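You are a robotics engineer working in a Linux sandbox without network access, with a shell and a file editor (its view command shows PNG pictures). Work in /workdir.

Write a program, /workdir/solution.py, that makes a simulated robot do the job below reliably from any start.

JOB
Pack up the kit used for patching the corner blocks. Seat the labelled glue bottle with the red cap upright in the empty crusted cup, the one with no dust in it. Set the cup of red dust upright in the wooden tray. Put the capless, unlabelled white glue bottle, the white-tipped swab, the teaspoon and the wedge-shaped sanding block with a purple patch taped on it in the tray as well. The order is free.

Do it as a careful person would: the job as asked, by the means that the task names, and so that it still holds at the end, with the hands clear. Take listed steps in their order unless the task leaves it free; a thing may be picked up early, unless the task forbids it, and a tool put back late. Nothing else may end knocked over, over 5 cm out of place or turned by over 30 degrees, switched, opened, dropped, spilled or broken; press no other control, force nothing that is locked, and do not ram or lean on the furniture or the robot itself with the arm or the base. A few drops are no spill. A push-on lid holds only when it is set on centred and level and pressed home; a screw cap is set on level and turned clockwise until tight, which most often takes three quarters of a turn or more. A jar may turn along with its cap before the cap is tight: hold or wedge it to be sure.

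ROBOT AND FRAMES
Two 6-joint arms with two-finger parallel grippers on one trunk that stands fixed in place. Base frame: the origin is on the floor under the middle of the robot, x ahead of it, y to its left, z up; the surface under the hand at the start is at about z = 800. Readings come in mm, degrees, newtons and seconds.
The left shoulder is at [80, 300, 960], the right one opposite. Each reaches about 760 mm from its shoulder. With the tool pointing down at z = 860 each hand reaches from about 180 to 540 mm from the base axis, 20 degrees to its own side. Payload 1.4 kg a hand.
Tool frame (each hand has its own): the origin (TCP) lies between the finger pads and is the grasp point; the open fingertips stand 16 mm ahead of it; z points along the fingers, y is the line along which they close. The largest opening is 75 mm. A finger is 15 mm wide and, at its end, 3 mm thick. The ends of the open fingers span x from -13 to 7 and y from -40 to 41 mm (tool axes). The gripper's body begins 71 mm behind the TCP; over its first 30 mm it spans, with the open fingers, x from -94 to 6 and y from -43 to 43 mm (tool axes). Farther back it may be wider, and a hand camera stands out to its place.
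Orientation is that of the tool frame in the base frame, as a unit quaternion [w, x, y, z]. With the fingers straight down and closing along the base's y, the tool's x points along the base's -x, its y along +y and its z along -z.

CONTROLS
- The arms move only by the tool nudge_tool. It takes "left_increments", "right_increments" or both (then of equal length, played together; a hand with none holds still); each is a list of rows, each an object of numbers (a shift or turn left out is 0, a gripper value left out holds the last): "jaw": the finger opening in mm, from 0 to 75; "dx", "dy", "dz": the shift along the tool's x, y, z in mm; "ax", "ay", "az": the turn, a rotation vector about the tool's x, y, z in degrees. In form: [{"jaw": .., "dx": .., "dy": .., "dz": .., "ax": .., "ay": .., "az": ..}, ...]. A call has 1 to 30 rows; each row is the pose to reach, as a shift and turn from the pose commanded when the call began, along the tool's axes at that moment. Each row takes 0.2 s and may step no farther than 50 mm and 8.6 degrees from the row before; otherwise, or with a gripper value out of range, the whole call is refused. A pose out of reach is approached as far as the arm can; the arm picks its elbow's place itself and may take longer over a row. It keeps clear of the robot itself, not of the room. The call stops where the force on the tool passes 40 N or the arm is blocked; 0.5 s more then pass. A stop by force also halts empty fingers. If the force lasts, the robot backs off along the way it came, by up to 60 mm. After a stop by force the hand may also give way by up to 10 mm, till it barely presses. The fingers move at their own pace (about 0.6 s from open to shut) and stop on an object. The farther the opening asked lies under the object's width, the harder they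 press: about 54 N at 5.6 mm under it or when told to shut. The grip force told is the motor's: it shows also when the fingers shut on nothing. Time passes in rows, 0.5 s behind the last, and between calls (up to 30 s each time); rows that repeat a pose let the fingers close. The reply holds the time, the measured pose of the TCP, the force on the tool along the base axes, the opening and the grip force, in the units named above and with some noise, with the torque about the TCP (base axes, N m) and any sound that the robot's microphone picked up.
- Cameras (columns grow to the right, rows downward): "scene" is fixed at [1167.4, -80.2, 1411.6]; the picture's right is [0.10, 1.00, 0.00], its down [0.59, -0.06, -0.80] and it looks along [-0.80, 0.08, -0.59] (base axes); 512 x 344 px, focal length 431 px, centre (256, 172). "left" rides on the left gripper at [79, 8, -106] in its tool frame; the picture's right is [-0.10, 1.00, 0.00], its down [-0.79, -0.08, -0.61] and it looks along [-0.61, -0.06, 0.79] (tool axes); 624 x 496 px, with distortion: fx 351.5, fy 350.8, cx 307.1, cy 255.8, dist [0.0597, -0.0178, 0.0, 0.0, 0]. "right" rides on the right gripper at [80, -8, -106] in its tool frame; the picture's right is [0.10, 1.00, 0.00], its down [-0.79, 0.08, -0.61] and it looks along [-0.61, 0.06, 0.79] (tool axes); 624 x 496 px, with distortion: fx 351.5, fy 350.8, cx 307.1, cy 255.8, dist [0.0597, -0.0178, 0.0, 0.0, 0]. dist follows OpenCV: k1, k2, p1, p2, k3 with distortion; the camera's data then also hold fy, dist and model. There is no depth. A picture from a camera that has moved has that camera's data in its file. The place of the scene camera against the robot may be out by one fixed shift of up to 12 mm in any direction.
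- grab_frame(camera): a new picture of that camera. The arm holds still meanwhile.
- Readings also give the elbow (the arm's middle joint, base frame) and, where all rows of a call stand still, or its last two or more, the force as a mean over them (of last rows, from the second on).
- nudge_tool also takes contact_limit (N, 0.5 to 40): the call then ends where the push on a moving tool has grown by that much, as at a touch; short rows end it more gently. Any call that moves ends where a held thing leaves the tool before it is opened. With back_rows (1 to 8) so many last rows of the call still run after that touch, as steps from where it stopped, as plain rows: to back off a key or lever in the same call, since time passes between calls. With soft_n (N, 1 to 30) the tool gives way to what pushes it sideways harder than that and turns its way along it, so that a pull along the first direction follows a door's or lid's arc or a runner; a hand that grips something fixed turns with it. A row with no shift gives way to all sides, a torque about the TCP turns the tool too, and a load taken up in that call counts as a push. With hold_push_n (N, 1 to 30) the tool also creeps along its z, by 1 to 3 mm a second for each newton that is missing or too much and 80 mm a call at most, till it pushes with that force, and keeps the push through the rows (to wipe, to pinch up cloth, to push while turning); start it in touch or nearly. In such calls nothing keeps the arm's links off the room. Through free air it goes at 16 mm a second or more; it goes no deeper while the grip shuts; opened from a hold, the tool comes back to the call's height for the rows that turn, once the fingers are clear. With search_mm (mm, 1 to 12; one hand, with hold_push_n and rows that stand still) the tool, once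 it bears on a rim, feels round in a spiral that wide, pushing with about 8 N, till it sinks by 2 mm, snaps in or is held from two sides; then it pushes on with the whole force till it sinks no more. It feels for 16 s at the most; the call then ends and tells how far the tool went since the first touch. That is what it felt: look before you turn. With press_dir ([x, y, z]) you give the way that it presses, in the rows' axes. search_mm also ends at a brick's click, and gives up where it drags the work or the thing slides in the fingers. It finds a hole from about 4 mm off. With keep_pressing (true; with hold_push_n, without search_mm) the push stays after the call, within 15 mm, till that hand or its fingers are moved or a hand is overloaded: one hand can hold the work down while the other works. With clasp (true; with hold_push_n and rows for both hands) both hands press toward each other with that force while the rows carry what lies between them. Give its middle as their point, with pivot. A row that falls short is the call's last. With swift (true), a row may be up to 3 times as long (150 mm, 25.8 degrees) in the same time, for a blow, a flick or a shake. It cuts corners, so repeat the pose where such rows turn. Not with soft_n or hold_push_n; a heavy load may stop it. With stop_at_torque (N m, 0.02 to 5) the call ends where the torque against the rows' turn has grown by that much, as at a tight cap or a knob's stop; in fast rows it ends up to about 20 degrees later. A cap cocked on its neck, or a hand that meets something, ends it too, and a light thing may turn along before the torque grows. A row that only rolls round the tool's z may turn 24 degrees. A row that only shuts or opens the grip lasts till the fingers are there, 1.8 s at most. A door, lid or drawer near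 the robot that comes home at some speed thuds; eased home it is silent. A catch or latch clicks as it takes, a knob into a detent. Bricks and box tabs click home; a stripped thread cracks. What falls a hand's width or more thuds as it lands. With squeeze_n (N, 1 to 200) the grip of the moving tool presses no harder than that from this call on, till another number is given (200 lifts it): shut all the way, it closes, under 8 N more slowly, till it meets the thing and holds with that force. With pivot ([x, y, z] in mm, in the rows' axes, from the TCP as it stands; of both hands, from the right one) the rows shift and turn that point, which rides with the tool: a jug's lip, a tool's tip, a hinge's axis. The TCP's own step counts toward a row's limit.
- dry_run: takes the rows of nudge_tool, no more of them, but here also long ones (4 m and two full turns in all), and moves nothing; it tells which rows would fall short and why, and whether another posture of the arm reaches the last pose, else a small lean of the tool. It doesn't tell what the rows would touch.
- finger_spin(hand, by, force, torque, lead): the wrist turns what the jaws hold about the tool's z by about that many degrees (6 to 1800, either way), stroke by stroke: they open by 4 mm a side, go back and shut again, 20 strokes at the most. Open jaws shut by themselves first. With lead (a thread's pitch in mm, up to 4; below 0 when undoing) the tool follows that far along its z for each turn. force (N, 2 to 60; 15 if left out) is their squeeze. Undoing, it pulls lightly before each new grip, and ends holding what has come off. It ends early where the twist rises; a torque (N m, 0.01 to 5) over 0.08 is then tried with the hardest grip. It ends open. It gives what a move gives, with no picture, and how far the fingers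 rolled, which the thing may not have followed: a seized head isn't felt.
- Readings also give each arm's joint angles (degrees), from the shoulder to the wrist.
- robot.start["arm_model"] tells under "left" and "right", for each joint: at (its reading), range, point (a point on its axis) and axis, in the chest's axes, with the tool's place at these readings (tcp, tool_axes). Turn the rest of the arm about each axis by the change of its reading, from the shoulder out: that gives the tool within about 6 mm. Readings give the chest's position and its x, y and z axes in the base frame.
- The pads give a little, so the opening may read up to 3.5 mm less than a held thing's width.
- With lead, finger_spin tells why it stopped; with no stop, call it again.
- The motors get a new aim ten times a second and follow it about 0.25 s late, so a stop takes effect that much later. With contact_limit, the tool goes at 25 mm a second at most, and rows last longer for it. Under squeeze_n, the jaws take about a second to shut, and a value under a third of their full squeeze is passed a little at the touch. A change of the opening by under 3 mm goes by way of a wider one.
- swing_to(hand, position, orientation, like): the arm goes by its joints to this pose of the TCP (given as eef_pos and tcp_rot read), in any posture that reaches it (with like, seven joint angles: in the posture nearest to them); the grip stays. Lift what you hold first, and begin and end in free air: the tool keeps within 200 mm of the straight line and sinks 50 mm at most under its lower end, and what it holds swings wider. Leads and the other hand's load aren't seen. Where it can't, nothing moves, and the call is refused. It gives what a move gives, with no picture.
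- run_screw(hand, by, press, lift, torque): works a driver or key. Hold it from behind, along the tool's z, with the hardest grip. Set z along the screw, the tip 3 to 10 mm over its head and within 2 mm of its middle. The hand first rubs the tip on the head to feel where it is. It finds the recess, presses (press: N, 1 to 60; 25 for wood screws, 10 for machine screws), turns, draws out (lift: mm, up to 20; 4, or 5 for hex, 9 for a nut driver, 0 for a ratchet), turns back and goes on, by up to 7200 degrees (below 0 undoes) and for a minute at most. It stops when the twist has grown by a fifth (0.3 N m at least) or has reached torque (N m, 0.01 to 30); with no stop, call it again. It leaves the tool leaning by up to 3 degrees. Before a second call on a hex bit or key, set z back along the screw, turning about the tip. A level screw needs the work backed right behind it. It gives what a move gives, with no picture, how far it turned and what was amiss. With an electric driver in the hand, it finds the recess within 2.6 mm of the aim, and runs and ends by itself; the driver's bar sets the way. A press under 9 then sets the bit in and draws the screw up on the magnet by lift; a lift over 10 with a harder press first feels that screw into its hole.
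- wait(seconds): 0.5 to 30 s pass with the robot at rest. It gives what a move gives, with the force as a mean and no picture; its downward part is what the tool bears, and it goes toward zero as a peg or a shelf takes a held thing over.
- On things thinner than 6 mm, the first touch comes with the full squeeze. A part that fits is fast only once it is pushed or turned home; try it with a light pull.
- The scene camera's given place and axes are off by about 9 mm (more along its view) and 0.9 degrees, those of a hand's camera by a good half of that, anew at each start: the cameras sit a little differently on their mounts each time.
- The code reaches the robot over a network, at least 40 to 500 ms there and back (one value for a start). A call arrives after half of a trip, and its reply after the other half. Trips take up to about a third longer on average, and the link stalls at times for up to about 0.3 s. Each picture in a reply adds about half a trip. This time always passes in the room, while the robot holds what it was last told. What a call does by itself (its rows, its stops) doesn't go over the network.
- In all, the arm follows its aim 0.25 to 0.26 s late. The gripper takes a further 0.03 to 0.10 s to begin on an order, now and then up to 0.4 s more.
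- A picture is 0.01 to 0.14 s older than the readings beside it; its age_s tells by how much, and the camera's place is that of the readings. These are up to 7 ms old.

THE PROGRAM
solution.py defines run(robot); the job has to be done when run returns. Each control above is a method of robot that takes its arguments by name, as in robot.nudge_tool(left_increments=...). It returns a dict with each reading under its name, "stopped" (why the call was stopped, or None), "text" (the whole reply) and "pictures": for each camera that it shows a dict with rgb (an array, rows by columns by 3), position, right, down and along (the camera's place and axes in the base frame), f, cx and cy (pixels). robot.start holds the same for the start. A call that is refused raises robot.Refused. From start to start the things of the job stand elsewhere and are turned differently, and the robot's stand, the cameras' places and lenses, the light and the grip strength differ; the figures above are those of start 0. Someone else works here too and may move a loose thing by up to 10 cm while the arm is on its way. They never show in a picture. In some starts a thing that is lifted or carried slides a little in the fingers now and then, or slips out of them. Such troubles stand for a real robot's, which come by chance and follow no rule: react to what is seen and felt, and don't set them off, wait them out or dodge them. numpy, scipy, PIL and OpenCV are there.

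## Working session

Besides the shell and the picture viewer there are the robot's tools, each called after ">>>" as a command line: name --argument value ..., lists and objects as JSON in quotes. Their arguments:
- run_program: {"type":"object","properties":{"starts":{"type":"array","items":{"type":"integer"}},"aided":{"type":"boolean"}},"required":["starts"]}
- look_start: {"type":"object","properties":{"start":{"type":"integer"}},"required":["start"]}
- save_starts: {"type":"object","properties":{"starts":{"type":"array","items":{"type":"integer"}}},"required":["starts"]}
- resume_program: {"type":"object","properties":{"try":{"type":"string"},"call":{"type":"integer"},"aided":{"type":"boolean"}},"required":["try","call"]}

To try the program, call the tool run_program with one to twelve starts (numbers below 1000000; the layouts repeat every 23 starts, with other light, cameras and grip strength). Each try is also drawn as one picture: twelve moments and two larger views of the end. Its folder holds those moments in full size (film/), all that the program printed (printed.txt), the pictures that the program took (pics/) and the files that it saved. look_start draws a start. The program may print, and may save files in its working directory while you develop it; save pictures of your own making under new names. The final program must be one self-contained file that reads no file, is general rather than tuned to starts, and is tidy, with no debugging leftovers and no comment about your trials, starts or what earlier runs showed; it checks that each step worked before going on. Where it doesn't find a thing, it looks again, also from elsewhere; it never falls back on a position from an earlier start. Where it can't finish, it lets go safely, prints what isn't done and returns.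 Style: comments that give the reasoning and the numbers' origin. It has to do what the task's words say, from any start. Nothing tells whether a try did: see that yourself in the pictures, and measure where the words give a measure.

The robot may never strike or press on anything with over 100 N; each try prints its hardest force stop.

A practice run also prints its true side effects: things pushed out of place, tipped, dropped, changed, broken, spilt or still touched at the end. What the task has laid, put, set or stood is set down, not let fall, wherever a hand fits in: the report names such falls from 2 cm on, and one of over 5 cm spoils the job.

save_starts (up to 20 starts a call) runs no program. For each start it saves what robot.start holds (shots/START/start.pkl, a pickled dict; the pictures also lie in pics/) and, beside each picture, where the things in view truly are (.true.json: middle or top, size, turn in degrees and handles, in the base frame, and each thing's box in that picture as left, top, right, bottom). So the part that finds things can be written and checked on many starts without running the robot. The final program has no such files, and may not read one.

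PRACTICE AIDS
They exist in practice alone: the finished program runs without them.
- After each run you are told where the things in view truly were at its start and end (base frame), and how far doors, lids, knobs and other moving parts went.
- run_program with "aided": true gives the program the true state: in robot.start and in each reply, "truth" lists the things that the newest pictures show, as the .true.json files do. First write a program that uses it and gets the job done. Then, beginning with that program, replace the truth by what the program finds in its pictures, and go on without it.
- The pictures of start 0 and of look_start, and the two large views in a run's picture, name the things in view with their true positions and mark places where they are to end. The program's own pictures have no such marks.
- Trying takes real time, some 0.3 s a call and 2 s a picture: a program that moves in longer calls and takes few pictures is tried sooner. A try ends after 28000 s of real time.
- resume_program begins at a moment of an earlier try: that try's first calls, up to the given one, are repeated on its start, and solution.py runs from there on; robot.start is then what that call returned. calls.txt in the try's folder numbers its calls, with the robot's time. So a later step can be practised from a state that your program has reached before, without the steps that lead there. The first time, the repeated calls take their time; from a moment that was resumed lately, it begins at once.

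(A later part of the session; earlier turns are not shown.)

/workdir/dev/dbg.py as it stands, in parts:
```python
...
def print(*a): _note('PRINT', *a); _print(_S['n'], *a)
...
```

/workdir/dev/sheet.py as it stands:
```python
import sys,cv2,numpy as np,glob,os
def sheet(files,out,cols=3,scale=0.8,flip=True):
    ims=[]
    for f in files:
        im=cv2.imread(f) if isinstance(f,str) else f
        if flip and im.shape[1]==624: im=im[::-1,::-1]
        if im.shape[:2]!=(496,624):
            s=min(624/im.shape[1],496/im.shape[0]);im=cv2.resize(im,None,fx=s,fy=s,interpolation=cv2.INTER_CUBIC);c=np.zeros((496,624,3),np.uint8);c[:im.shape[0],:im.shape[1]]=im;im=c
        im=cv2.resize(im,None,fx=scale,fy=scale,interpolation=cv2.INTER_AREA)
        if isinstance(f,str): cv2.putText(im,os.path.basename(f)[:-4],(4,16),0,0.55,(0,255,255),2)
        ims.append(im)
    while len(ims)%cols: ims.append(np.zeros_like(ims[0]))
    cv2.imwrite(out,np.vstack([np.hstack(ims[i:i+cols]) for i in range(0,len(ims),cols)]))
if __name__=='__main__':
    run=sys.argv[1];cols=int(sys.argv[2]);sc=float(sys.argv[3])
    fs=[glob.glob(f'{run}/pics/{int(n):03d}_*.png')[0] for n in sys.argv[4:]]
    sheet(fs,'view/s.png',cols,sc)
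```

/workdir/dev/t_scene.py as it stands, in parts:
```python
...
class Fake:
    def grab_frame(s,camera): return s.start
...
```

View /workdir/view/s.png

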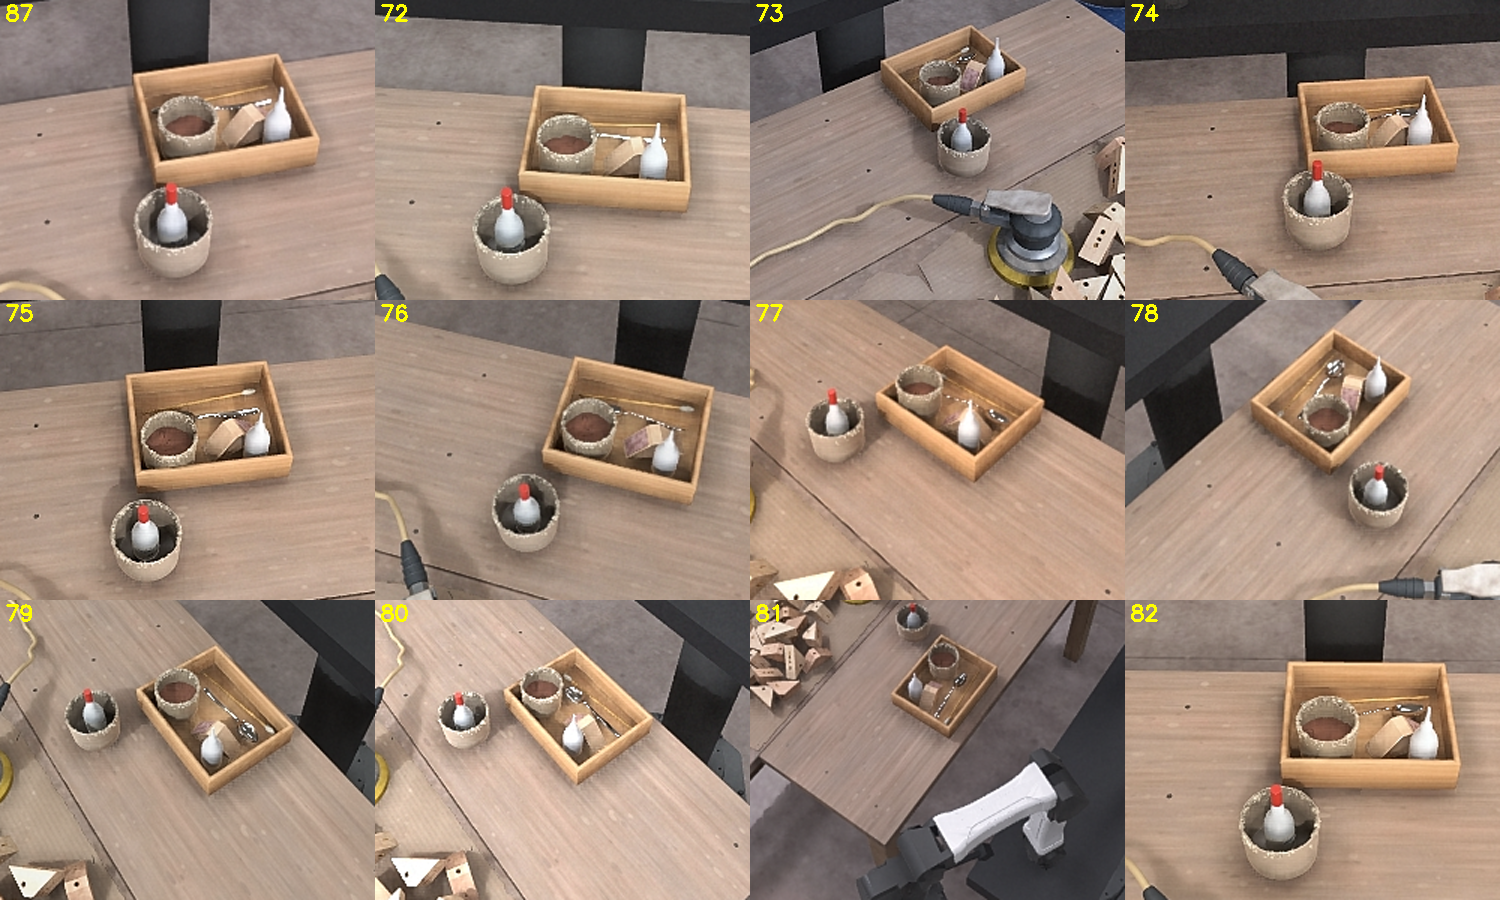

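View /workdir/runs/016_start80/film.png

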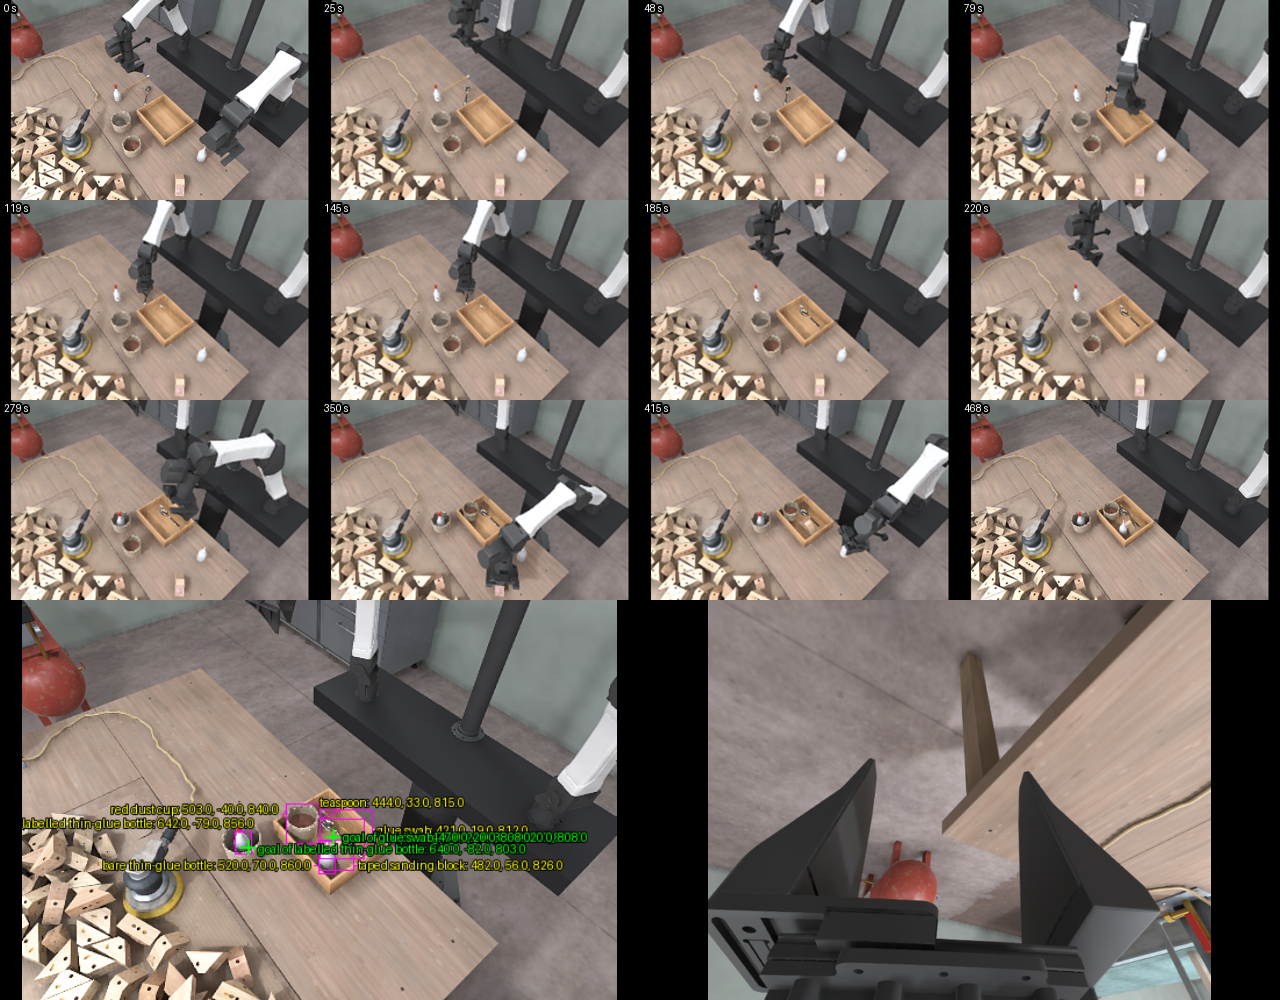

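>>> run_program --starts '[83,84,85,86,88,89,90,91,92,93,94,110]'

```text
start 83: the program ran to its end; ended at 379 s after 142 calls; force stops 0; side effects: none; picture: runs/017_start83/film.png
truly, at the start (base frame, mm): labelled thin-glue bottle middle [561.0, -74.0, 852.0], turned 67.0 degrees; bottle cup top [640.0, -32.0, 803.0], turned -90.0 degrees; taped sanding block middle [620.0, 289.0, 818.0], turned -8.0 degrees; wooden tray top [470.0, 70.0, 808.0], turned -92.0 degrees; red dust cup middle [612.0, 194.0, 832.0], turned 166.0 degrees; bare thin-glue bottle middle [430.0, 309.0, 852.0], turned 2.0 degrees; teaspoon middle [416.0, -211.0, 807.0], turned -120.0 degrees; glue swab middle [466.0, -120.0, 804.0], turned 0.0 degrees; wooden tray middle [470.0, 70.0, 825.0], turned -90.0 degrees; nozzle cap middle [561.0, -74.0, 895.0], turned 67.0 degrees; bottle cup middle [640.0, -30.0, 831.0], turned -90.0 degrees; corner block middle [788.0, 306.0, 819.0], turned -142.0 degrees; corner block middle [785.0, 187.0, 822.0], turned 75.0 degrees; sander hose middle [748.0, -531.0, 821.0]; corner block middle [817.0, 227.0, 826.0], turned 127.0 degrees
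truly, at the end (base frame, mm): labelled thin-glue bottle middle [642.0, -30.0, 856.0], turned 74.0 degrees; bottle cup top [640.0, -32.0, 803.0], turned -90.0 degrees; taped sanding block middle [489.0, 104.0, 826.0], turned -67.0 degrees; wooden tray top [470.0, 70.0, 808.0], turned -92.0 degrees; red dust cup middle [507.0, 16.0, 840.0], turned 175.0 degrees; bare thin-glue bottle middle [516.0, 127.0, 860.0], turned 28.0 degrees; teaspoon middle [449.0, 84.0, 815.0], turned -86.0 degrees; glue swab middle [422.0, 66.0, 812.0], turned 96.0 degrees
truly, parts that move: sander lever turns from 0 (shut) to 9 (open) degrees: -0 at the start, -0 to -0 on the way, -0 at the end; sander pad turns from 0 (shut) to 360 (open) degrees: 0 at the start, 0 to 0 on the way, 0 at the end

start 84: the program ran to its end; ended at 424 s after 153 calls; force stops 0; side effects: none; picture: runs/017_start84/film.png
truly, at the start (base frame, mm): labelled thin-glue bottle middle [589.0, -171.0, 852.0], turned 26.0 degrees; bottle cup top [690.0, -132.0, 803.0], turned -90.0 degrees; taped sanding block middle [520.0, 259.0, 818.0], turned -53.0 degrees; wooden tray top [520.0, -30.0, 808.0], turned -92.0 degrees; red dust cup middle [751.0, 85.0, 832.0], turned -71.0 degrees; bare thin-glue bottle middle [449.0, 107.0, 852.0], turned 98.0 degrees; teaspoon middle [557.0, -378.0, 807.0], turned 115.0 degrees; glue swab middle [472.0, -285.0, 803.0], turned 3.0 degrees; nozzle cap middle [589.0, -171.0, 895.0], turned 26.0 degrees; wooden tray middle [520.0, -30.0, 825.0], turned -90.0 degrees; bottle cup middle [690.0, -130.0, 831.0], turned -90.0 degrees
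truly, at the end (base frame, mm): labelled thin-glue bottle middle [689.0, -131.0, 856.0], turned 28.0 degrees; bottle cup top [690.0, -132.0, 803.0], turned -90.0 degrees; taped sanding block middle [535.0, 10.0, 826.0], turned -74.0 degrees; wooden tray top [520.0, -30.0, 808.0], turned -92.0 degrees; red dust cup middle [552.0, -85.0, 840.0], turned -41.0 degrees; bare thin-glue bottle middle [565.0, 27.0, 860.0], turned -173.0 degrees; teaspoon middle [498.0, -18.0, 815.0], turned -86.0 degrees; glue swab middle [471.0, -34.0, 812.0], turned 96.0 degrees
truly, parts that move: sander pad turns from 0 (shut) to 360 (open) degrees: 0 at the start, 0 to 0 on the way, 0 at the end; sander lever turns from 0 (shut) to 9 (open) degrees: -0 at the start, -0 to -0 on the way, -0 at the end
Setback: the dust cup is not where it was seen.

start 85: the program ran to its end; ended at 407 s after 140 calls; force stops 0; side effects: none; picture: runs/017_start85/film.png
truly, at the start (base frame, mm): labelled thin-glue bottle middle [547.0, -355.0, 852.0], turned -27.0 degrees; bottle cup top [640.0, -132.0, 803.0], turned -90.0 degrees; taped sanding block middle [612.0, 227.0, 818.0], turned 142.0 degrees; wooden tray top [470.0, -30.0, 808.0], turned -92.0 degrees; red dust cup middle [654.0, 5.0, 832.0], turned 47.0 degrees; bare thin-glue bottle middle [479.0, 213.0, 852.0], turned 26.0 degrees; teaspoon middle [427.0, -173.0, 807.0], turned -177.0 degrees; glue swab middle [466.0, -220.0, 804.0], turned 0.0 degrees; nozzle cap middle [547.0, -355.0, 895.0], turned -27.0 degrees; wooden tray middle [470.0, -30.0, 825.0], turned -90.0 degrees; corner block middle [788.0, 206.0, 819.0], turned -142.0 degrees; corner block middle [812.0, 239.0, 819.0], turned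 171.0 degrees; corner block middle [785.0, 87.0, 822.0], turned 75.0 degrees
truly, at the end (base frame, mm): labelled thin-glue bottle middle [637.0, -132.0, 856.0], turned -5.0 degrees; bottle cup top [640.0, -132.0, 803.0], turned -90.0 degrees; taped sanding block middle [487.0, 9.0, 826.0], turned 111.0 degrees; wooden tray top [470.0, -30.0, 808.0], turned -92.0 degrees; red dust cup middle [509.0, -83.0, 840.0], turned 66.0 degrees; bare thin-glue bottle middle [518.0, 29.0, 860.0], turned 24.0 degrees; teaspoon middle [446.0, -19.0, 815.0], turned -87.0 degrees; glue swab middle [418.0, -31.0, 812.0], turned 96.0 degrees
truly, parts that move: sander lever turns from 0 (shut) to 9 (open) degrees: -0 at the start, -0 to -0 on the way, -0 at the end; sander pad turns from 0 (shut) to 360 (open) degrees: 0 at the start, 0 to 0 on the way, 0 at the end

start 86: the program ran to its end; ended at 371 s after 139 calls; force stops 0; side effects: none; picture: runs/017_start86/film.png
truly, at the start (base frame, mm): labelled thin-glue bottle middle [507.0, -348.0, 852.0], turned 25.0 degrees; bottle cup top [590.0, -132.0, 803.0], turned -90.0 degrees; taped sanding block middle [545.0, 275.0, 818.0], turned 120.0 degrees; wooden tray top [420.0, -30.0, 808.0], turned -92.0 degrees; red dust cup middle [584.0, 98.0, 832.0], turned 128.0 degrees; bare thin-glue bottle middle [401.0, 143.0, 852.0], turned 173.0 degrees; teaspoon middle [454.0, -286.0, 807.0], turned 177.0 degrees; glue swab middle [381.0, -192.0, 804.0], turned 16.0 degrees; nozzle cap middle [507.0, -348.0, 895.0], turned 25.0 degrees; wooden tray middle [420.0, -30.0, 825.0], turned -90.0 degrees; corner block middle [738.0, 206.0, 819.0], turned -142.0 degrees; corner block middle [762.0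, 239.0, 819.0], turned 171.0 degrees; sander hose middle [698.0, -631.0, 821.0]; corner block middle [735.0, 87.0, 822.0], turned 75.0 degrees; corner block middle [767.0, 127.0, 826.0], turned 127.0 degrees; corner block middle [798.0, 205.0, 822.0], turned -102.0 degrees
truly, at the end (base frame, mm): labelled thin-glue bottle middle [591.0, -130.0, 856.0], turned 54.0 degrees; bottle cup top [590.0, -132.0, 803.0], turned -90.0 degrees; taped sanding block middle [432.0, 12.0, 826.0], turned 87.0 degrees; wooden tray top [420.0, -30.0, 808.0], turned -92.0 degrees; red dust cup middle [453.0, -81.0, 840.0], turned 116.0 degrees; bare thin-glue bottle middle [467.0, 25.0, 860.0], turned -162.0 degrees; teaspoon middle [393.0, -22.0, 815.0], turned -87.0 degrees; glue swab middle [367.0, -33.0, 812.0], turned 94.0 degrees
truly, parts that move: sander lever turns from 0 (shut) to 9 (open) degrees: -0 at the start, -0 to -0 on the way, -0 at the end; sander pad turns from 0 (shut) to 360 (open) degrees: 0 at the start, 0 to 0 on the way, 0 at the end

start 88: the program ran to its end; ended at 376 s after 141 calls; force stops 0; side effects: none; picture: runs/017_start88/film.png
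truly, at the start (base frame, mm): labelled thin-glue bottle middle [687.0, -226.0, 852.0], turned 173.0 degrees; taped sanding block middle [530.0, 236.0, 818.0], turned 179.0 degrees; wooden tray top [520.0, -30.0, 808.0], turned -92.0 degrees; red dust cup middle [672.0, 158.0, 832.0], turned 118.0 degrees; bare thin-glue bottle middle [503.0, 112.0, 852.0], turned 102.0 degrees; teaspoon middle [527.0, -388.0, 807.0], turned 36.0 degrees; glue swab middle [478.0, -196.0, 804.0], turned -14.0 degrees; nozzle cap middle [687.0, -226.0, 895.0], turned 173.0 degrees; wooden tray middle [520.0, -30.0, 825.0], turned -90.0 degrees; bottle cup middle [690.0, -130.0, 831.0], turned -90.0 degrees
truly, at the end (base frame, mm): labelled thin-glue bottle middle [689.0, -130.0, 856.0], turned -177.0 degrees; bottle cup top [690.0, -132.0, 803.0], turned -90.0 degrees; taped sanding block middle [535.0, 14.0, 826.0], turned 93.0 degrees; wooden tray top [520.0, -30.0, 808.0], turned -92.0 degrees; red dust cup middle [556.0, -84.0, 840.0], turned 126.0 degrees; bare thin-glue bottle middle [573.0, 22.0, 860.0], turned 176.0 degrees; teaspoon middle [495.0, -20.0, 815.0], turned 97.0 degrees; glue swab middle [470.0, -31.0, 812.0], turned 97.0 degrees
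truly, parts that move: sander lever turns from 0 (shut) to 9 (open) degrees: -0 at the start, -0 to -0 on the way, -0 at the end; sander pad turns from 0 (shut) to 360 (open) degrees: 0 at the start, 0 to 0 on the way, 0 at the end

start 89: the program ran to its end; ended at 415 s after 143 calls; force stops 0; side effects: none; picture: runs/017_start89/film.png
truly, at the start (base frame, mm): labelled thin-glue bottle middle [487.0, -173.0, 852.0], turned 130.0 degrees; bottle cup top [640.0, -32.0, 803.0], turned -90.0 degrees; taped sanding block middle [486.0, 325.0, 818.0], turned -91.0 degrees; wooden tray top [470.0, 70.0, 808.0], turned -92.0 degrees; red dust cup middle [665.0, 189.0, 832.0], turned -136.0 degrees; bare thin-glue bottle middle [378.0, 221.0, 852.0], turned -34.0 degrees; teaspoon middle [484.0, -249.0, 807.0], turned -174.0 degrees; glue swab middle [483.0, -104.0, 804.0], turned -167.0 degrees; nozzle cap middle [487.0, -173.0, 895.0], turned 130.0 degrees; wooden tray middle [470.0, 70.0, 825.0], turned -90.0 degrees; bottle cup middle [640.0, -30.0, 831.0], turned -90.0 degrees; corner block middle [788.0, 306.0, 819.0], turned -142.0 degrees; corner block middle [785.0, 187.0, 822.0], turned 75.0 degrees; corner block middle [812.0, 339.0, 819.0], turned 171.0 degrees; sander hose middle [748.0, -531.0, 821.0]; corner block middle [817.0, 227.0, 826.0], turned 127.0 degrees
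truly, at the end (base frame, mm): labelled thin-glue bottle middle [638.0, -31.0, 856.0], turned 135.0 degrees; bottle cup top [640.0, -32.0, 803.0], turned -90.0 degrees; taped sanding block middle [487.0, 108.0, 826.0], turned -75.0 degrees; wooden tray top [470.0, 70.0, 808.0], turned -92.0 degrees; red dust cup middle [506.0, 18.0, 840.0], turned -91.0 degrees; bare thin-glue bottle middle [519.0, 132.0, 860.0], turned 22.0 degrees; teaspoon middle [446.0, 78.0, 815.0], turned -88.0 degrees; glue swab middle [418.0, 64.0, 812.0], turned -84.0 degrees
truly, parts that move: sander lever turns from 0 (shut) to 9 (open) degrees: -0 at the start, -0 to -0 on the way, -0 at the end; sander pad turns from 0 (shut) to 360 (open) degrees: 0 at the start, 0 to 0 on the way, 0 at the end

start 90: the program ran to its end; ended at 398 s after 141 calls; force stops 0; side effects: none; picture: runs/017_start90/film.png
truly, at the start (base frame, mm): labelled thin-glue bottle middle [514.0, -280.0, 852.0], turned -176.0 degrees; taped sanding block middle [498.0, 322.0, 818.0], turned -75.0 degrees; wooden tray top [420.0, 20.0, 808.0], turned -92.0 degrees; red dust cup middle [558.0, 183.0, 832.0], turned 166.0 degrees; bare thin-glue bottle middle [412.0, 229.0, 852.0], turned 171.0 degrees; teaspoon middle [412.0, -277.0, 807.0], turned -36.0 degrees; glue swab middle [422.0, -151.0, 804.0], turned 23.0 degrees; wooden tray middle [420.0, 20.0, 825.0], turned -90.0 degrees; nozzle cap middle [514.0, -280.0, 895.0], turned -176.0 degrees; corner block middle [738.0, 256.0, 819.0], turned -142.0 degrees; corner block middle [762.0, 289.0, 819.0], turned 171.0 degrees; sander hose middle [698.0, -581.0, 821.0]; corner block middle [735.0, 137.0, 822.0], turned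 75.0 degrees; corner block middle [767.0, 177.0, 826.0], turned 127.0 degrees; corner block middle [798.0, 255.0, 822.0], turned -102.0 degrees; bottle cup middle [590.0, -80.0, 831.0], turned -90.0 degrees
truly, at the end (base frame, mm): labelled thin-glue bottle middle [587.0, -81.0, 856.0], turned -161.0 degrees; taped sanding block middle [437.0, 56.0, 826.0], turned -67.0 degrees; wooden tray top [420.0, 20.0, 808.0], turned -92.0 degrees; red dust cup middle [453.0, -34.0, 840.0], turned -167.0 degrees; bare thin-glue bottle middle [465.0, 80.0, 860.0], turned -171.0 degrees; teaspoon middle [388.0, 30.0, 815.0], turned 95.0 degrees; glue swab middle [359.0, 17.0, 812.0], turned 98.0 degrees
truly, parts that move: sander lever turns from 0 (shut) to 9 (open) degrees: -0 at the start, -0 to -0 on the way, -0 at the end; sander pad turns from 0 (shut) to 360 (open) degrees: 0 at the start, 0 to 0 on the way, 0 at the end

start 91: the program ran to its end; ended at 377 s after 142 calls; force stops 0; side effects: none; picture: runs/017_start91/film.png
truly, at the start (base frame, mm): labelled thin-glue bottle middle [512.0, -149.0, 852.0], turned -130.0 degrees; bottle cup top [640.0, -82.0, 803.0], turned -90.0 degrees; taped sanding block middle [633.0, 232.0, 818.0], turned -166.0 degrees; wooden tray top [470.0, 20.0, 808.0], turned -92.0 degrees; red dust cup middle [638.0, 52.0, 832.0], turned -71.0 degrees; bare thin-glue bottle middle [476.0, 257.0, 852.0], turned 40.0 degrees; teaspoon middle [480.0, -330.0, 807.0], turned 124.0 degrees; glue swab middle [484.0, -218.0, 804.0], turned 19.0 degrees; nozzle cap middle [512.0, -149.0, 895.0], turned -130.0 degrees; wooden tray middle [470.0, 20.0, 825.0], turned -90.0 degrees; bottle cup middle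 [640.0, -80.0, 831.0], turned -90.0 degrees; corner block middle [788.0, 256.0, 819.0], turned -142.0 degrees; corner block middle [812.0, 289.0, 819.0], turned 171.0 degrees; corner block middle [785.0, 137.0, 822.0], turned 75.0 degrees; corner block middle [817.0, 177.0, 826.0], turned 127.0 degrees
truly, at the end (base frame, mm): labelled thin-glue bottle middle [637.0, -82.0, 856.0], turned -127.0 degrees; bottle cup top [640.0, -82.0, 803.0], turned -90.0 degrees; taped sanding block middle [487.0, 61.0, 826.0], turned 103.0 degrees; wooden tray top [470.0, 20.0, 808.0], turned -92.0 degrees; red dust cup middle [506.0, -21.0, 840.0], turned -83.0 degrees; bare thin-glue bottle middle [516.0, 79.0, 860.0], turned 72.0 degrees; teaspoon middle [448.0, 29.0, 815.0], turned -88.0 degrees; glue swab middle [418.0, 18.0, 812.0], turned 96.0 degrees
truly, parts that move: sander lever turns from 0 (shut) to 9 (open) degrees: -0 at the start, -0 to -0 on the way, -0 at the end; sander pad turns from 0 (shut) to 360 (open) degrees: 0 at the start, 0 to 0 on the way, 0 at the end

start 92: the program ran to its end; ended at 423 s after 140 calls; force stops 0; side effects: none; picture: runs/017_start92/film.png
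truly, at the start (base frame, mm): labelled thin-glue bottle middle [603.0, -251.0, 852.0], turned 167.0 degrees; bottle cup top [690.0, -82.0, 803.0], turned -90.0 degrees; taped sanding block middle [599.0, 236.0, 818.0], turned 110.0 degrees; wooden tray top [520.0, 20.0, 808.0], turned -92.0 degrees; red dust cup middle [752.0, 88.0, 832.0], turned -97.0 degrees; bare thin-glue bottle middle [502.0, 193.0, 852.0], turned -34.0 degrees; teaspoon middle [471.0, -130.0, 807.0], turned 7.0 degrees; glue swab middle [484.0, -178.0, 804.0], turned -1.0 degrees; nozzle cap middle [603.0, -251.0, 895.0], turned 167.0 degrees; wooden tray middle [520.0, 20.0, 825.0], turned -90.0 degrees; bottle cup middle [690.0, -80.0, 831.0], turned -90.0 degrees; corner block middle [838.0, 256.0, 819.0], turned -142.0 degrees
truly, at the end (base frame, mm): labelled thin-glue bottle middle [685.0, -82.0, 856.0], turned -179.0 degrees; bottle cup top [690.0, -82.0, 803.0], turned -90.0 degrees; taped sanding block middle [546.0, 59.0, 826.0], turned 127.0 degrees; wooden tray top [520.0, 20.0, 808.0], turned -92.0 degrees; red dust cup middle [551.0, -25.0, 840.0], turned -83.0 degrees; bare thin-glue bottle middle [578.0, 82.0, 860.0], turned -9.0 degrees; teaspoon middle [496.0, 25.0, 815.0], turned 96.0 degrees; glue swab middle [474.0, 18.0, 812.0], turned 96.0 degrees
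truly, parts that move: sander lever turns from 0 (shut) to 9 (open) degrees: -0 at the start, -0 to -0 on the way, -0 at the end; sander pad turns from 0 (shut) to 360 (open) degrees: 0 at the start, 0 to 0 on the way, 0 at the end

start 93: the program ran to its end; ended at 388 s after 142 calls; force stops 0; side effects: none; picture: runs/017_start93/film.png
truly, at the start (base frame, mm): labelled thin-glue bottle middle [533.0, -230.0, 852.0], turned 160.0 degrees; bottle cup top [640.0, -132.0, 803.0], turned -90.0 degrees; taped sanding block middle [631.0, 136.0, 818.0], turned -57.0 degrees; wooden tray top [470.0, -30.0, 808.0], turned -92.0 degrees; red dust cup middle [657.0, -6.0, 832.0], turned 15.0 degrees; bare thin-glue bottle middle [384.0, 174.0, 852.0], turned -40.0 degrees; teaspoon middle [557.0, -358.0, 807.0], turned -93.0 degrees; glue swab middle [416.0, -194.0, 803.0], turned 156.0 degrees; nozzle cap middle [533.0, -230.0, 895.0], turned 160.0 degrees; wooden tray middle [470.0, -30.0, 825.0], turned -90.0 degrees; bottle cup middle [640.0, -130.0, 831.0], turned -90.0 degrees; corner block middle [788.0, 206.0, 819.0], turned -142.0 degrees; corner block middle [812.0, 239.0, 819.0], turned 171.0 degrees; corner block middle [785.0, 87.0, 822.0], turned 75.0 degrees
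truly, at the end (base frame, mm): labelled thin-glue bottle middle [639.0, -131.0, 856.0], turned 169.0 degrees; bottle cup top [640.0, -132.0, 803.0], turned -90.0 degrees; taped sanding block middle [487.0, 11.0, 826.0], turned -80.0 degrees; wooden tray top [470.0, -30.0, 808.0], turned -92.0 degrees; red dust cup middle [503.0, -72.0, 840.0], turned -4.0 degrees; bare thin-glue bottle middle [518.0, 31.0, 860.0], turned -5.0 degrees; teaspoon middle [438.0, -18.0, 815.0], turned 94.0 degrees; glue swab middle [416.0, -32.0, 812.0], turned -84.0 degrees
truly, parts that move: sander lever turns from 0 (shut) to 9 (open) degrees: -0 at the start, -0 to -0 on the way, -0 at the end; sander pad turns from 0 (shut) to 360 (open) degrees: 0 at the start, 0 to 0 on the way, 0 at the end

start 94: the program ran to its end; ended at 630 s after 189 calls; force stops 0; side effects: spare thin glue/cap came off; picture: runs/017_start94/film.png
truly, at the start (base frame, mm): labelled thin-glue bottle middle [589.0, -285.0, 852.0], turned 139.0 degrees; taped sanding block middle [708.0, 164.0, 818.0], turned -165.0 degrees; wooden tray top [520.0, 20.0, 808.0], turned -92.0 degrees; red dust cup middle [697.0, 46.0, 832.0], turned -44.0 degrees; bare thin-glue bottle middle [585.0, 259.0, 852.0], turned -126.0 degrees; teaspoon middle [456.0, -331.0, 807.0], turned -180.0 degrees; glue swab middle [545.0, -191.0, 804.0], turned -21.0 degrees; nozzle cap middle [589.0, -285.0, 895.0], turned 139.0 degrees; wooden tray middle [520.0, 20.0, 825.0], turned -90.0 degrees; bottle cup middle [690.0, -80.0, 831.0], turned -90.0 degrees
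truly, at the end (base frame, mm): labelled thin-glue bottle middle [714.0, -80.0, 855.0], turned 148.0 degrees; bottle cup top [690.0, -82.0, 803.0], turned -90.0 degrees; taped sanding block middle [535.0, 61.0, 826.0], turned 100.0 degrees; wooden tray top [520.0, 20.0, 808.0], turned -92.0 degrees; red dust cup middle [552.0, -19.0, 840.0], turned -36.0 degrees; bare thin-glue bottle middle [568.0, 79.0, 860.0], turned -148.0 degrees; teaspoon middle [499.0, 34.0, 815.0], turned -86.0 degrees; glue swab middle [474.0, 22.0, 812.0], turned 97.0 degrees
truly, parts that move: sander lever turns from 0 (shut) to 9 (open) degrees: -0 at the start, -0 to -0 on the way, -0 at the end; sander pad turns from 0 (shut) to 360 (open) degrees: 0 at the start, 0 to 0 on the way, 0 at the end
Setback: the labelled bottle was not seen sitting well in the fingers.
Setback: the labelled bottle was not found.
Setback: the labelled bottle was not found.
Not done: the labelled bottle was not seen in the empty cup.

start 110: the program ran to its end; ended at 421 s after 144 calls; force stops 0; side effects: none; picture: runs/017_start110/film.png
truly, at the start (base frame, mm): labelled thin-glue bottle middle [605.0, -203.0, 852.0], turned 132.0 degrees; bottle cup top [690.0, -132.0, 803.0], turned -90.0 degrees; taped sanding block middle [663.0, 156.0, 818.0], turned -44.0 degrees; wooden tray top [520.0, -30.0, 808.0], turned -92.0 degrees; red dust cup middle [715.0, -16.0, 832.0], turned 132.0 degrees; bare thin-glue bottle middle [443.0, 193.0, 852.0], turned -163.0 degrees; teaspoon middle [452.0, -405.0, 807.0], turned 145.0 degrees; glue swab middle [483.0, -199.0, 804.0], turned 166.0 degrees; nozzle cap middle [605.0, -203.0, 895.0], turned 132.0 degrees; wooden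 tray middle [520.0, -30.0, 825.0], turned -90.0 degrees; bottle cup middle [690.0, -130.0, 831.0], turned -90.0 degrees
truly, at the end (base frame, mm): labelled thin-glue bottle middle [687.0, -131.0, 856.0], turned 135.0 degrees; bottle cup top [690.0, -132.0, 803.0], turned -90.0 degrees; taped sanding block middle [535.0, 6.0, 826.0], turned -82.0 degrees; wooden tray top [520.0, -30.0, 808.0], turned -92.0 degrees; red dust cup middle [552.0, -79.0, 840.0], turned 156.0 degrees; bare thin-glue bottle middle [571.0, 26.0, 860.0], turned -151.0 degrees; teaspoon middle [493.0, -22.0, 815.0], turned -86.0 degrees; glue swab middle [465.0, -34.0, 812.0], turned -85.0 degrees
truly, parts that move: sander lever turns from 0 (shut) to 9 (open) degrees: -0 at the start, -0 to -0 on the way, -0 at the end; sander pad turns from 0 (shut) to 360 (open) degrees: 0 at the start, 0 to 0 on the way, 0 at the end
```

```bash
cd /workdir && sed -n 48,80p runs/017_start94/calls.txt | cut -c1-220; ls runs/017_start94/pics | grep png | sed -n 20,40p | tr '\n' ' '
```

```text
48 140.7 s grab_frame
49 150.0 s nudge_tool
50 150.3 s grab_frame
51 155.8 s nudge_tool
52 156.1 s grab_frame
53 158.9 s nudge_tool
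54 161.0 s nudge_tool
55 161.3 s grab_frame
56 165.4 s nudge_tool
57 165.8 s grab_frame
58 171.6 s nudge_tool
59 173.7 s nudge_tool
60 174.2 s grab_frame
61 180.1 s nudge_tool
62 180.5 s grab_frame
63 187.8 s nudge_tool
64 190.2 s nudge_tool
65 192.3 s nudge_tool
66 193.8 s nudge_tool
67 196.9 s nudge_tool
68 198.6 s nudge_tool
69 202.0 s nudge_tool
70 202.3 s grab_frame
71 206.8 s nudge_tool
72 207.1 s grab_frame
73 214.7 s nudge_tool
74 215.1 s grab_frame
75 222.0 s nudge_tool
76 222.4 s grab_frame
77 231.7 s nudge_tool
78 232.1 s grab_frame
79 236.6 s nudge_tool
80 236.9 s grab_frame
062_right.png 065_right.png 067_right.png 071_right.png 073_right.png 077_right.png 079_right.png 089_right.png 091_right.png 094_right.png 096_scene.png 098_right.png 101_right.png 103_right.png 105_right.png 109_left.png 112_left.png 114_left.png 116_left.png 119_left.png 121_left.png 
```

```bash
cd /workdir && ls runs/017_start94/pics | grep png | sed -n 14,21p | tr '\n' ' '; python3 - <<'E'
import sys,glob; sys.path.insert(0,'dev')
from sheet import sheet
F=sorted(glob.glob('runs/017_start94/pics/*.png'))
sheet(F[19:28],'view/s.png',3,0.75)
E
```

```text
041_right.png 045_right.png 047_right.png 051_right.png 054_right.png 056_right.png 062_right.png 065_right.png 
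```

View /workdir/view/s.png

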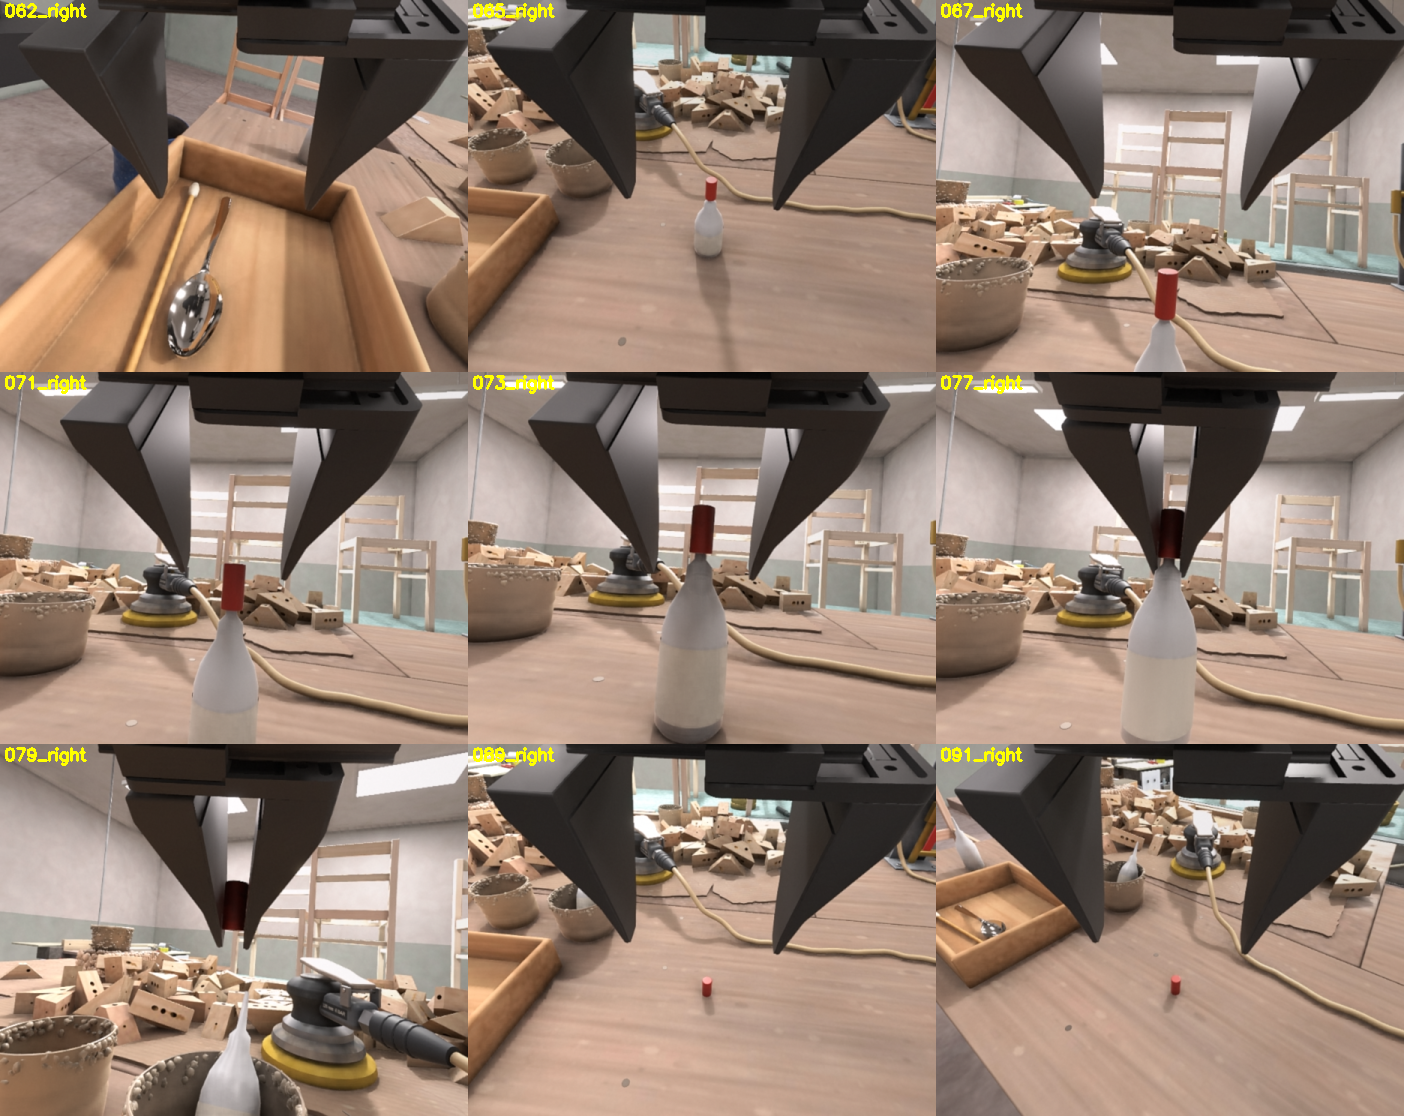

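```bash
cd /workdir && cat > solution.py <<'E'
def run(robot):
    s = robot.start
    print(s.get("text", "")[:900])
    for t in s.get("truth") or []:
        if "glue bottle" in t["name"] or "cap" in t["name"] or "cup" in t["name"]:
            print({k: t[k] for k in t if k != "box"})
E
cat runs/017_start94/pics/077_right.json | head -c 600; echo; cat runs/017_start94/pics/079_right.json | head -c 600
```

```text
{"position": [446.9, -307.7, 916.0], "right": [-0.1573, 0.9855, -0.0637], "down": [-0.0872, 0.0504, 0.995], "along": [0.9837, 0.162, 0.078], "f": 351.5, "cx": 307.1, "cy": 255.8, "fy": 350.8, "dist": [0.0597, -0.0178, 0.0, 0.0, 0], "model": "radial", "age_s": 0.032}
{"position": [558.8, -133.0, 943.0], "right": [-0.3765, 0.9252, -0.0479], "down": [-0.0963, 0.0123, 0.9952], "along": [0.9214, 0.3793, 0.0844], "f": 351.5, "cx": 307.1, "cy": 255.8, "fy": 350.8, "dist": [0.0597, -0.0178, 0.0, 0.0, 0], "model": "radial", "age_s": 0.026}
```

>>> resume_program --try "017_start94" --call 61 --aided true

```text
start 94: the program ran to its end; ended at 180 s after 0 calls; force stops 0; side effects: spare thin glue/cap was pushed out of place; spare thin glue/cap came off; spare thin glue/cap is still touched; picture: runs/018_start94/film.png
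truly, at the start (base frame, mm): labelled thin-glue bottle middle [589.0, -285.0, 852.0], turned 139.0 degrees; taped sanding block middle [708.0, 164.0, 818.0], turned -165.0 degrees; wooden tray top [520.0, 20.0, 808.0], turned -92.0 degrees; red dust cup middle [697.0, 46.0, 832.0], turned -44.0 degrees; bare thin-glue bottle middle [585.0, 259.0, 852.0], turned -126.0 degrees; teaspoon middle [456.0, -331.0, 807.0], turned -180.0 degrees; glue swab middle [545.0, -191.0, 804.0], turned -21.0 degrees; nozzle cap middle [589.0, -285.0, 895.0], turned 139.0 degrees; wooden tray middle [520.0, 20.0, 825.0], turned -90.0 degrees; bottle cup middle [690.0, -80.0, 831.0], turned -90.0 degrees
truly, at the end (base frame, mm): labelled thin-glue bottle middle [686.0, -85.0, 862.0], turned 153.0 degrees; taped sanding block middle [708.0, 164.0, 818.0], turned -165.0 degrees; wooden tray top [520.0, 20.0, 808.0], turned -92.0 degrees; red dust cup middle [697.0, 46.0, 832.0], turned -44.0 degrees; bare thin-glue bottle middle [585.0, 259.0, 852.0], turned -126.0 degrees; teaspoon middle [499.0, 34.0, 815.0], turned -86.0 degrees; glue swab middle [474.0, 22.0, 812.0], turned 97.0 degrees; nozzle cap middle [684.0, -85.0, 952.0], turned 153.0 degrees; bottle cup middle [690.0, -80.0, 831.0], turned -90.0 degrees; sander lever middle [877.0, -126.0, 909.0], turned to -0.0 degrees (shut 0.0, open 9.0); air sander middle [859.0, -140.0, 861.0], turned -142.0 degrees; wooden tray middle [520.0, 20.0, 825.0], turned -90.0 degrees; sander pad middle [897.0, -110.0, 811.0], turned to 0.0 degrees (shut 0.0, open 360.0); corner block middle [879.0, 99.0, 826.0], turned -48.0 degrees; corner block middle [925.0, 23.0, 822.0], turned 6.0 degrees; corner block middle [835.0, 137.0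, 822.0], turned 75.0 degrees
truly, parts that move: sander lever turns from 0 (shut) to 9 (open) degrees: -0 at the start, -0 to -0 on the way, -0 at the end; sander pad turns from 0 (shut) to 360 (open) degrees: 0 at the start, 0 to 0 on the way, 0 at the end
clock: 180.1
left_eef_pos: [172.4, 545.7, 1025.8]
left_tcp_rot: [0.065, -0.54, 0.838, 0.045]
left_force: [0.6, 0.6, 0.9]
left_ft_torque: [-0.06, 0.01, -0.01]
left_opening: 74.9
left_grip_force: 0.2
left_joint angles: [-65.3, 1.7, 0.0, 91.6, 77.7, 90.3, 0.4]
left_elbow: [72.1, 325.0, 1224.0]
right_eef_pos: [681.0, -84.3, 952.6]
right_tcp_rot: [0.468, -0.138, 0.867, 0.095]
right_force: [3.9, 2.1, 1.2]
right_ft_torque: [-0.06, 0.12, -0.06]
right_opening: 10.8
right_grip_force: 22.7
right_joint angles: [18.7, 51.8, 0.0, 52.7, 18.4, 88.5, 1.4]
right_elbow: [275.1, -227.0, 1122.8]
right joints allow a turn about the tool's z of: [110.0, -120.0]
chest position: [0.3, 0.1, 960.0]
chest axes: [[1.0, 0.0, 0.0], [0.0, 1.0, 0.0], [0.0, 0.0, 1.0]]
heard: pop
{'name': 'labelled thin-glue bottle', 'centre': [683.0, -85.0, 890.0], 'size': [33.0, 33.0, 104.0], 'yaw': 154.0, 'tilt': 1, 'foot_top_z': [837.0, 942.0]}
{'name': 'red dust cup', 'centre': [697.0, 46.0, 832.0], 'size': [73.0, 71.0, 64.0], 'yaw': -44.0, 'tilt': 0, 'foot_top_z': [800.0, 864.0]}
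{'name': 'bare thin-glue bottle', 'centre': [585.0, 259.0, 852.0], 'size': [33.0, 33.0, 104.0], 'yaw': -126.0, 'tilt': 0, 'foot_top_z': [800.0, 904.0]}
{'name': 'nozzle cap', 'centre': [684.0, -85.0, 952.0], 'size': [12.0, 12.0, 24.0], 'yaw': 153.0, 'tilt': 1, 'foot_top_z': [940.0, 964.0]}
{'name': 'bottle cup', 'centre': [690.0, -80.0, 831.0], 'size': [84.0, 82.0, 62.0], 'yaw': -90.0, 'tilt': 0, 'foot_top_z': [800.0, 862.0]}
```

```bash
cd /workdir && cat > solution.py <<'E'
def run(robot):
    def show(r, tag):
        T = {t["name"]: t for t in r.get("truth") or []}
        b, c = T.get("labelled thin-glue bottle"), T.get("nozzle cap")
        print(tag, r.get("clock"), r.get("right_eef_pos"), r.get("right_opening"), r.get("right_grip_force"),
              b and (b["centre"], b["tilt"]), c and c["centre"], [l for l in r["text"].split("\n") if "heard" in l], r.get("stopped"))
    show(robot.start, "start")
    for i in range(12):
        r = robot.nudge_tool(right_increments=[{"dz": -1.5, "dx": -2.2}, {"dz": -3, "dx": -4.4}] if i < 8 else [{}] * 3)
        g = robot.grab_frame(camera="right")
        show(dict(r, truth=g.get("truth")), i)
E
```

```text
(no output)
```

>>> resume_program --try "017_start94" --call 60 --aided true

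```text
start 94: the program ran to its end; ended at 197 s after 24 calls; force stops 0; side effects: spare thin glue is still touched; spare thin glue/cap is still touched; picture: runs/019_start94/film.png
truly, at the start (base frame, mm): labelled thin-glue bottle middle [589.0, -285.0, 852.0], turned 139.0 degrees; taped sanding block middle [708.0, 164.0, 818.0], turned -165.0 degrees; wooden tray top [520.0, 20.0, 808.0], turned -92.0 degrees; red dust cup middle [697.0, 46.0, 832.0], turned -44.0 degrees; bare thin-glue bottle middle [585.0, 259.0, 852.0], turned -126.0 degrees; teaspoon middle [456.0, -331.0, 807.0], turned -180.0 degrees; glue swab middle [545.0, -191.0, 804.0], turned -21.0 degrees; nozzle cap middle [589.0, -285.0, 895.0], turned 139.0 degrees; wooden tray middle [520.0, 20.0, 825.0], turned -90.0 degrees; bottle cup middle [690.0, -80.0, 831.0], turned -90.0 degrees
truly, at the end (base frame, mm): labelled thin-glue bottle middle [577.0, -287.0, 925.0], turned 140.0 degrees; bottle cup top [690.0, -82.0, 803.0], turned -90.0 degrees; taped sanding block middle [708.0, 164.0, 818.0], turned -165.0 degrees; wooden tray top [520.0, 20.0, 808.0], turned -92.0 degrees; red dust cup middle [697.0, 46.0, 832.0], turned -44.0 degrees; bare thin-glue bottle middle [585.0, 259.0, 852.0], turned -126.0 degrees; teaspoon middle [499.0, 34.0, 815.0], turned -86.0 degrees; glue swab middle [474.0, 22.0, 812.0], turned 97.0 degrees; nozzle cap middle [578.0, -286.0, 968.0], turned 140.0 degrees; bottle cup middle [690.0, -80.0, 831.0], turned -90.0 degrees; wooden tray middle [520.0, 20.0, 825.0], turned -90.0 degrees; sander lever middle [877.0, -126.0, 909.0], turned to -0.0 degrees (shut 0.0, open 9.0); air sander middle [859.0, -140.0, 861.0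], turned -142.0 degrees; corner block middle [935.0, -288.0, 822.0], turned 85.0 degrees; sander hose middle [798.0, -581.0, 821.0]; sander pad middle [897.0, -110.0, 811.0], turned to 0.0 degrees (shut 0.0, open 360.0)
truly, parts that move: sander lever turns from 0 (shut) to 9 (open) degrees: -0 at the start, -0 to -0 on the way, -0 at the end; sander pad turns from 0 (shut) to 360 (open) degrees: 0 at the start, 0 to 0 on the way, 0 at the end
start 174.2 [577.1, -286.4, 924.2] 10.8 23.1 ([578.0, -286.0, 882.0], 1) [579.0, -286.0, 925.0] [] None
0 175.6 [576.3, -286.9, 929.8] 10.8 22.5 ([577.0, -286.0, 887.0], 1) [578.0, -286.0, 930.0] [] None
1 177.5 [576.6, -287.4, 934.9] 10.8 22.8 ([578.0, -286.0, 892.0], 1) [578.0, -286.0, 935.0] [] None
2 179.3 [576.0, -287.1, 939.7] 10.8 22.9 ([577.0, -286.0, 897.0], 1) [578.0, -286.0, 940.0] [] None
3 181.1 [575.8, -286.8, 944.8] 10.8 22.8 ([577.0, -286.0, 902.0], 1) [578.0, -286.0, 945.0] [] None
4 182.8 [575.6, -286.9, 948.8] 10.8 22.7 ([577.0, -286.0, 906.0], 1) [577.0, -286.0, 949.0] [] None
5 184.6 [575.8, -287.3, 955.2] 10.8 22.6 ([577.0, -287.0, 913.0], 1) [577.0, -286.0, 956.0] [] None
6 186.4 [575.4, -287.6, 961.0] 10.8 22.5 ([576.0, -287.0, 918.0], 1) [577.0, -286.0, 961.0] [] None
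7 188.1 [575.6, -287.1, 966.9] 10.8 22.5 ([577.0, -287.0, 924.0], 1) [577.0, -286.0, 967.0] [] None
8 190.1 [575.7, -287.1, 967.1] 10.8 22.8 ([577.0, -287.0, 924.0], 1) [577.0, -286.0, 967.0] [] None
9 192.0 [575.8, -287.1, 967.4] 10.8 23.1 ([577.0, -287.0, 925.0], 1) [577.0, -286.0, 968.0] [] None
10 194.1 [575.9, -287.1, 967.8] 10.8 22.9 ([577.0, -287.0, 925.0], 1) [578.0, -286.0, 968.0] [] None
11 196.1 [575.9, -287.1, 968.0] 10.8 23.0 ([577.0, -287.0, 925.0], 1) [578.0, -286.0, 968.0] [] None
```

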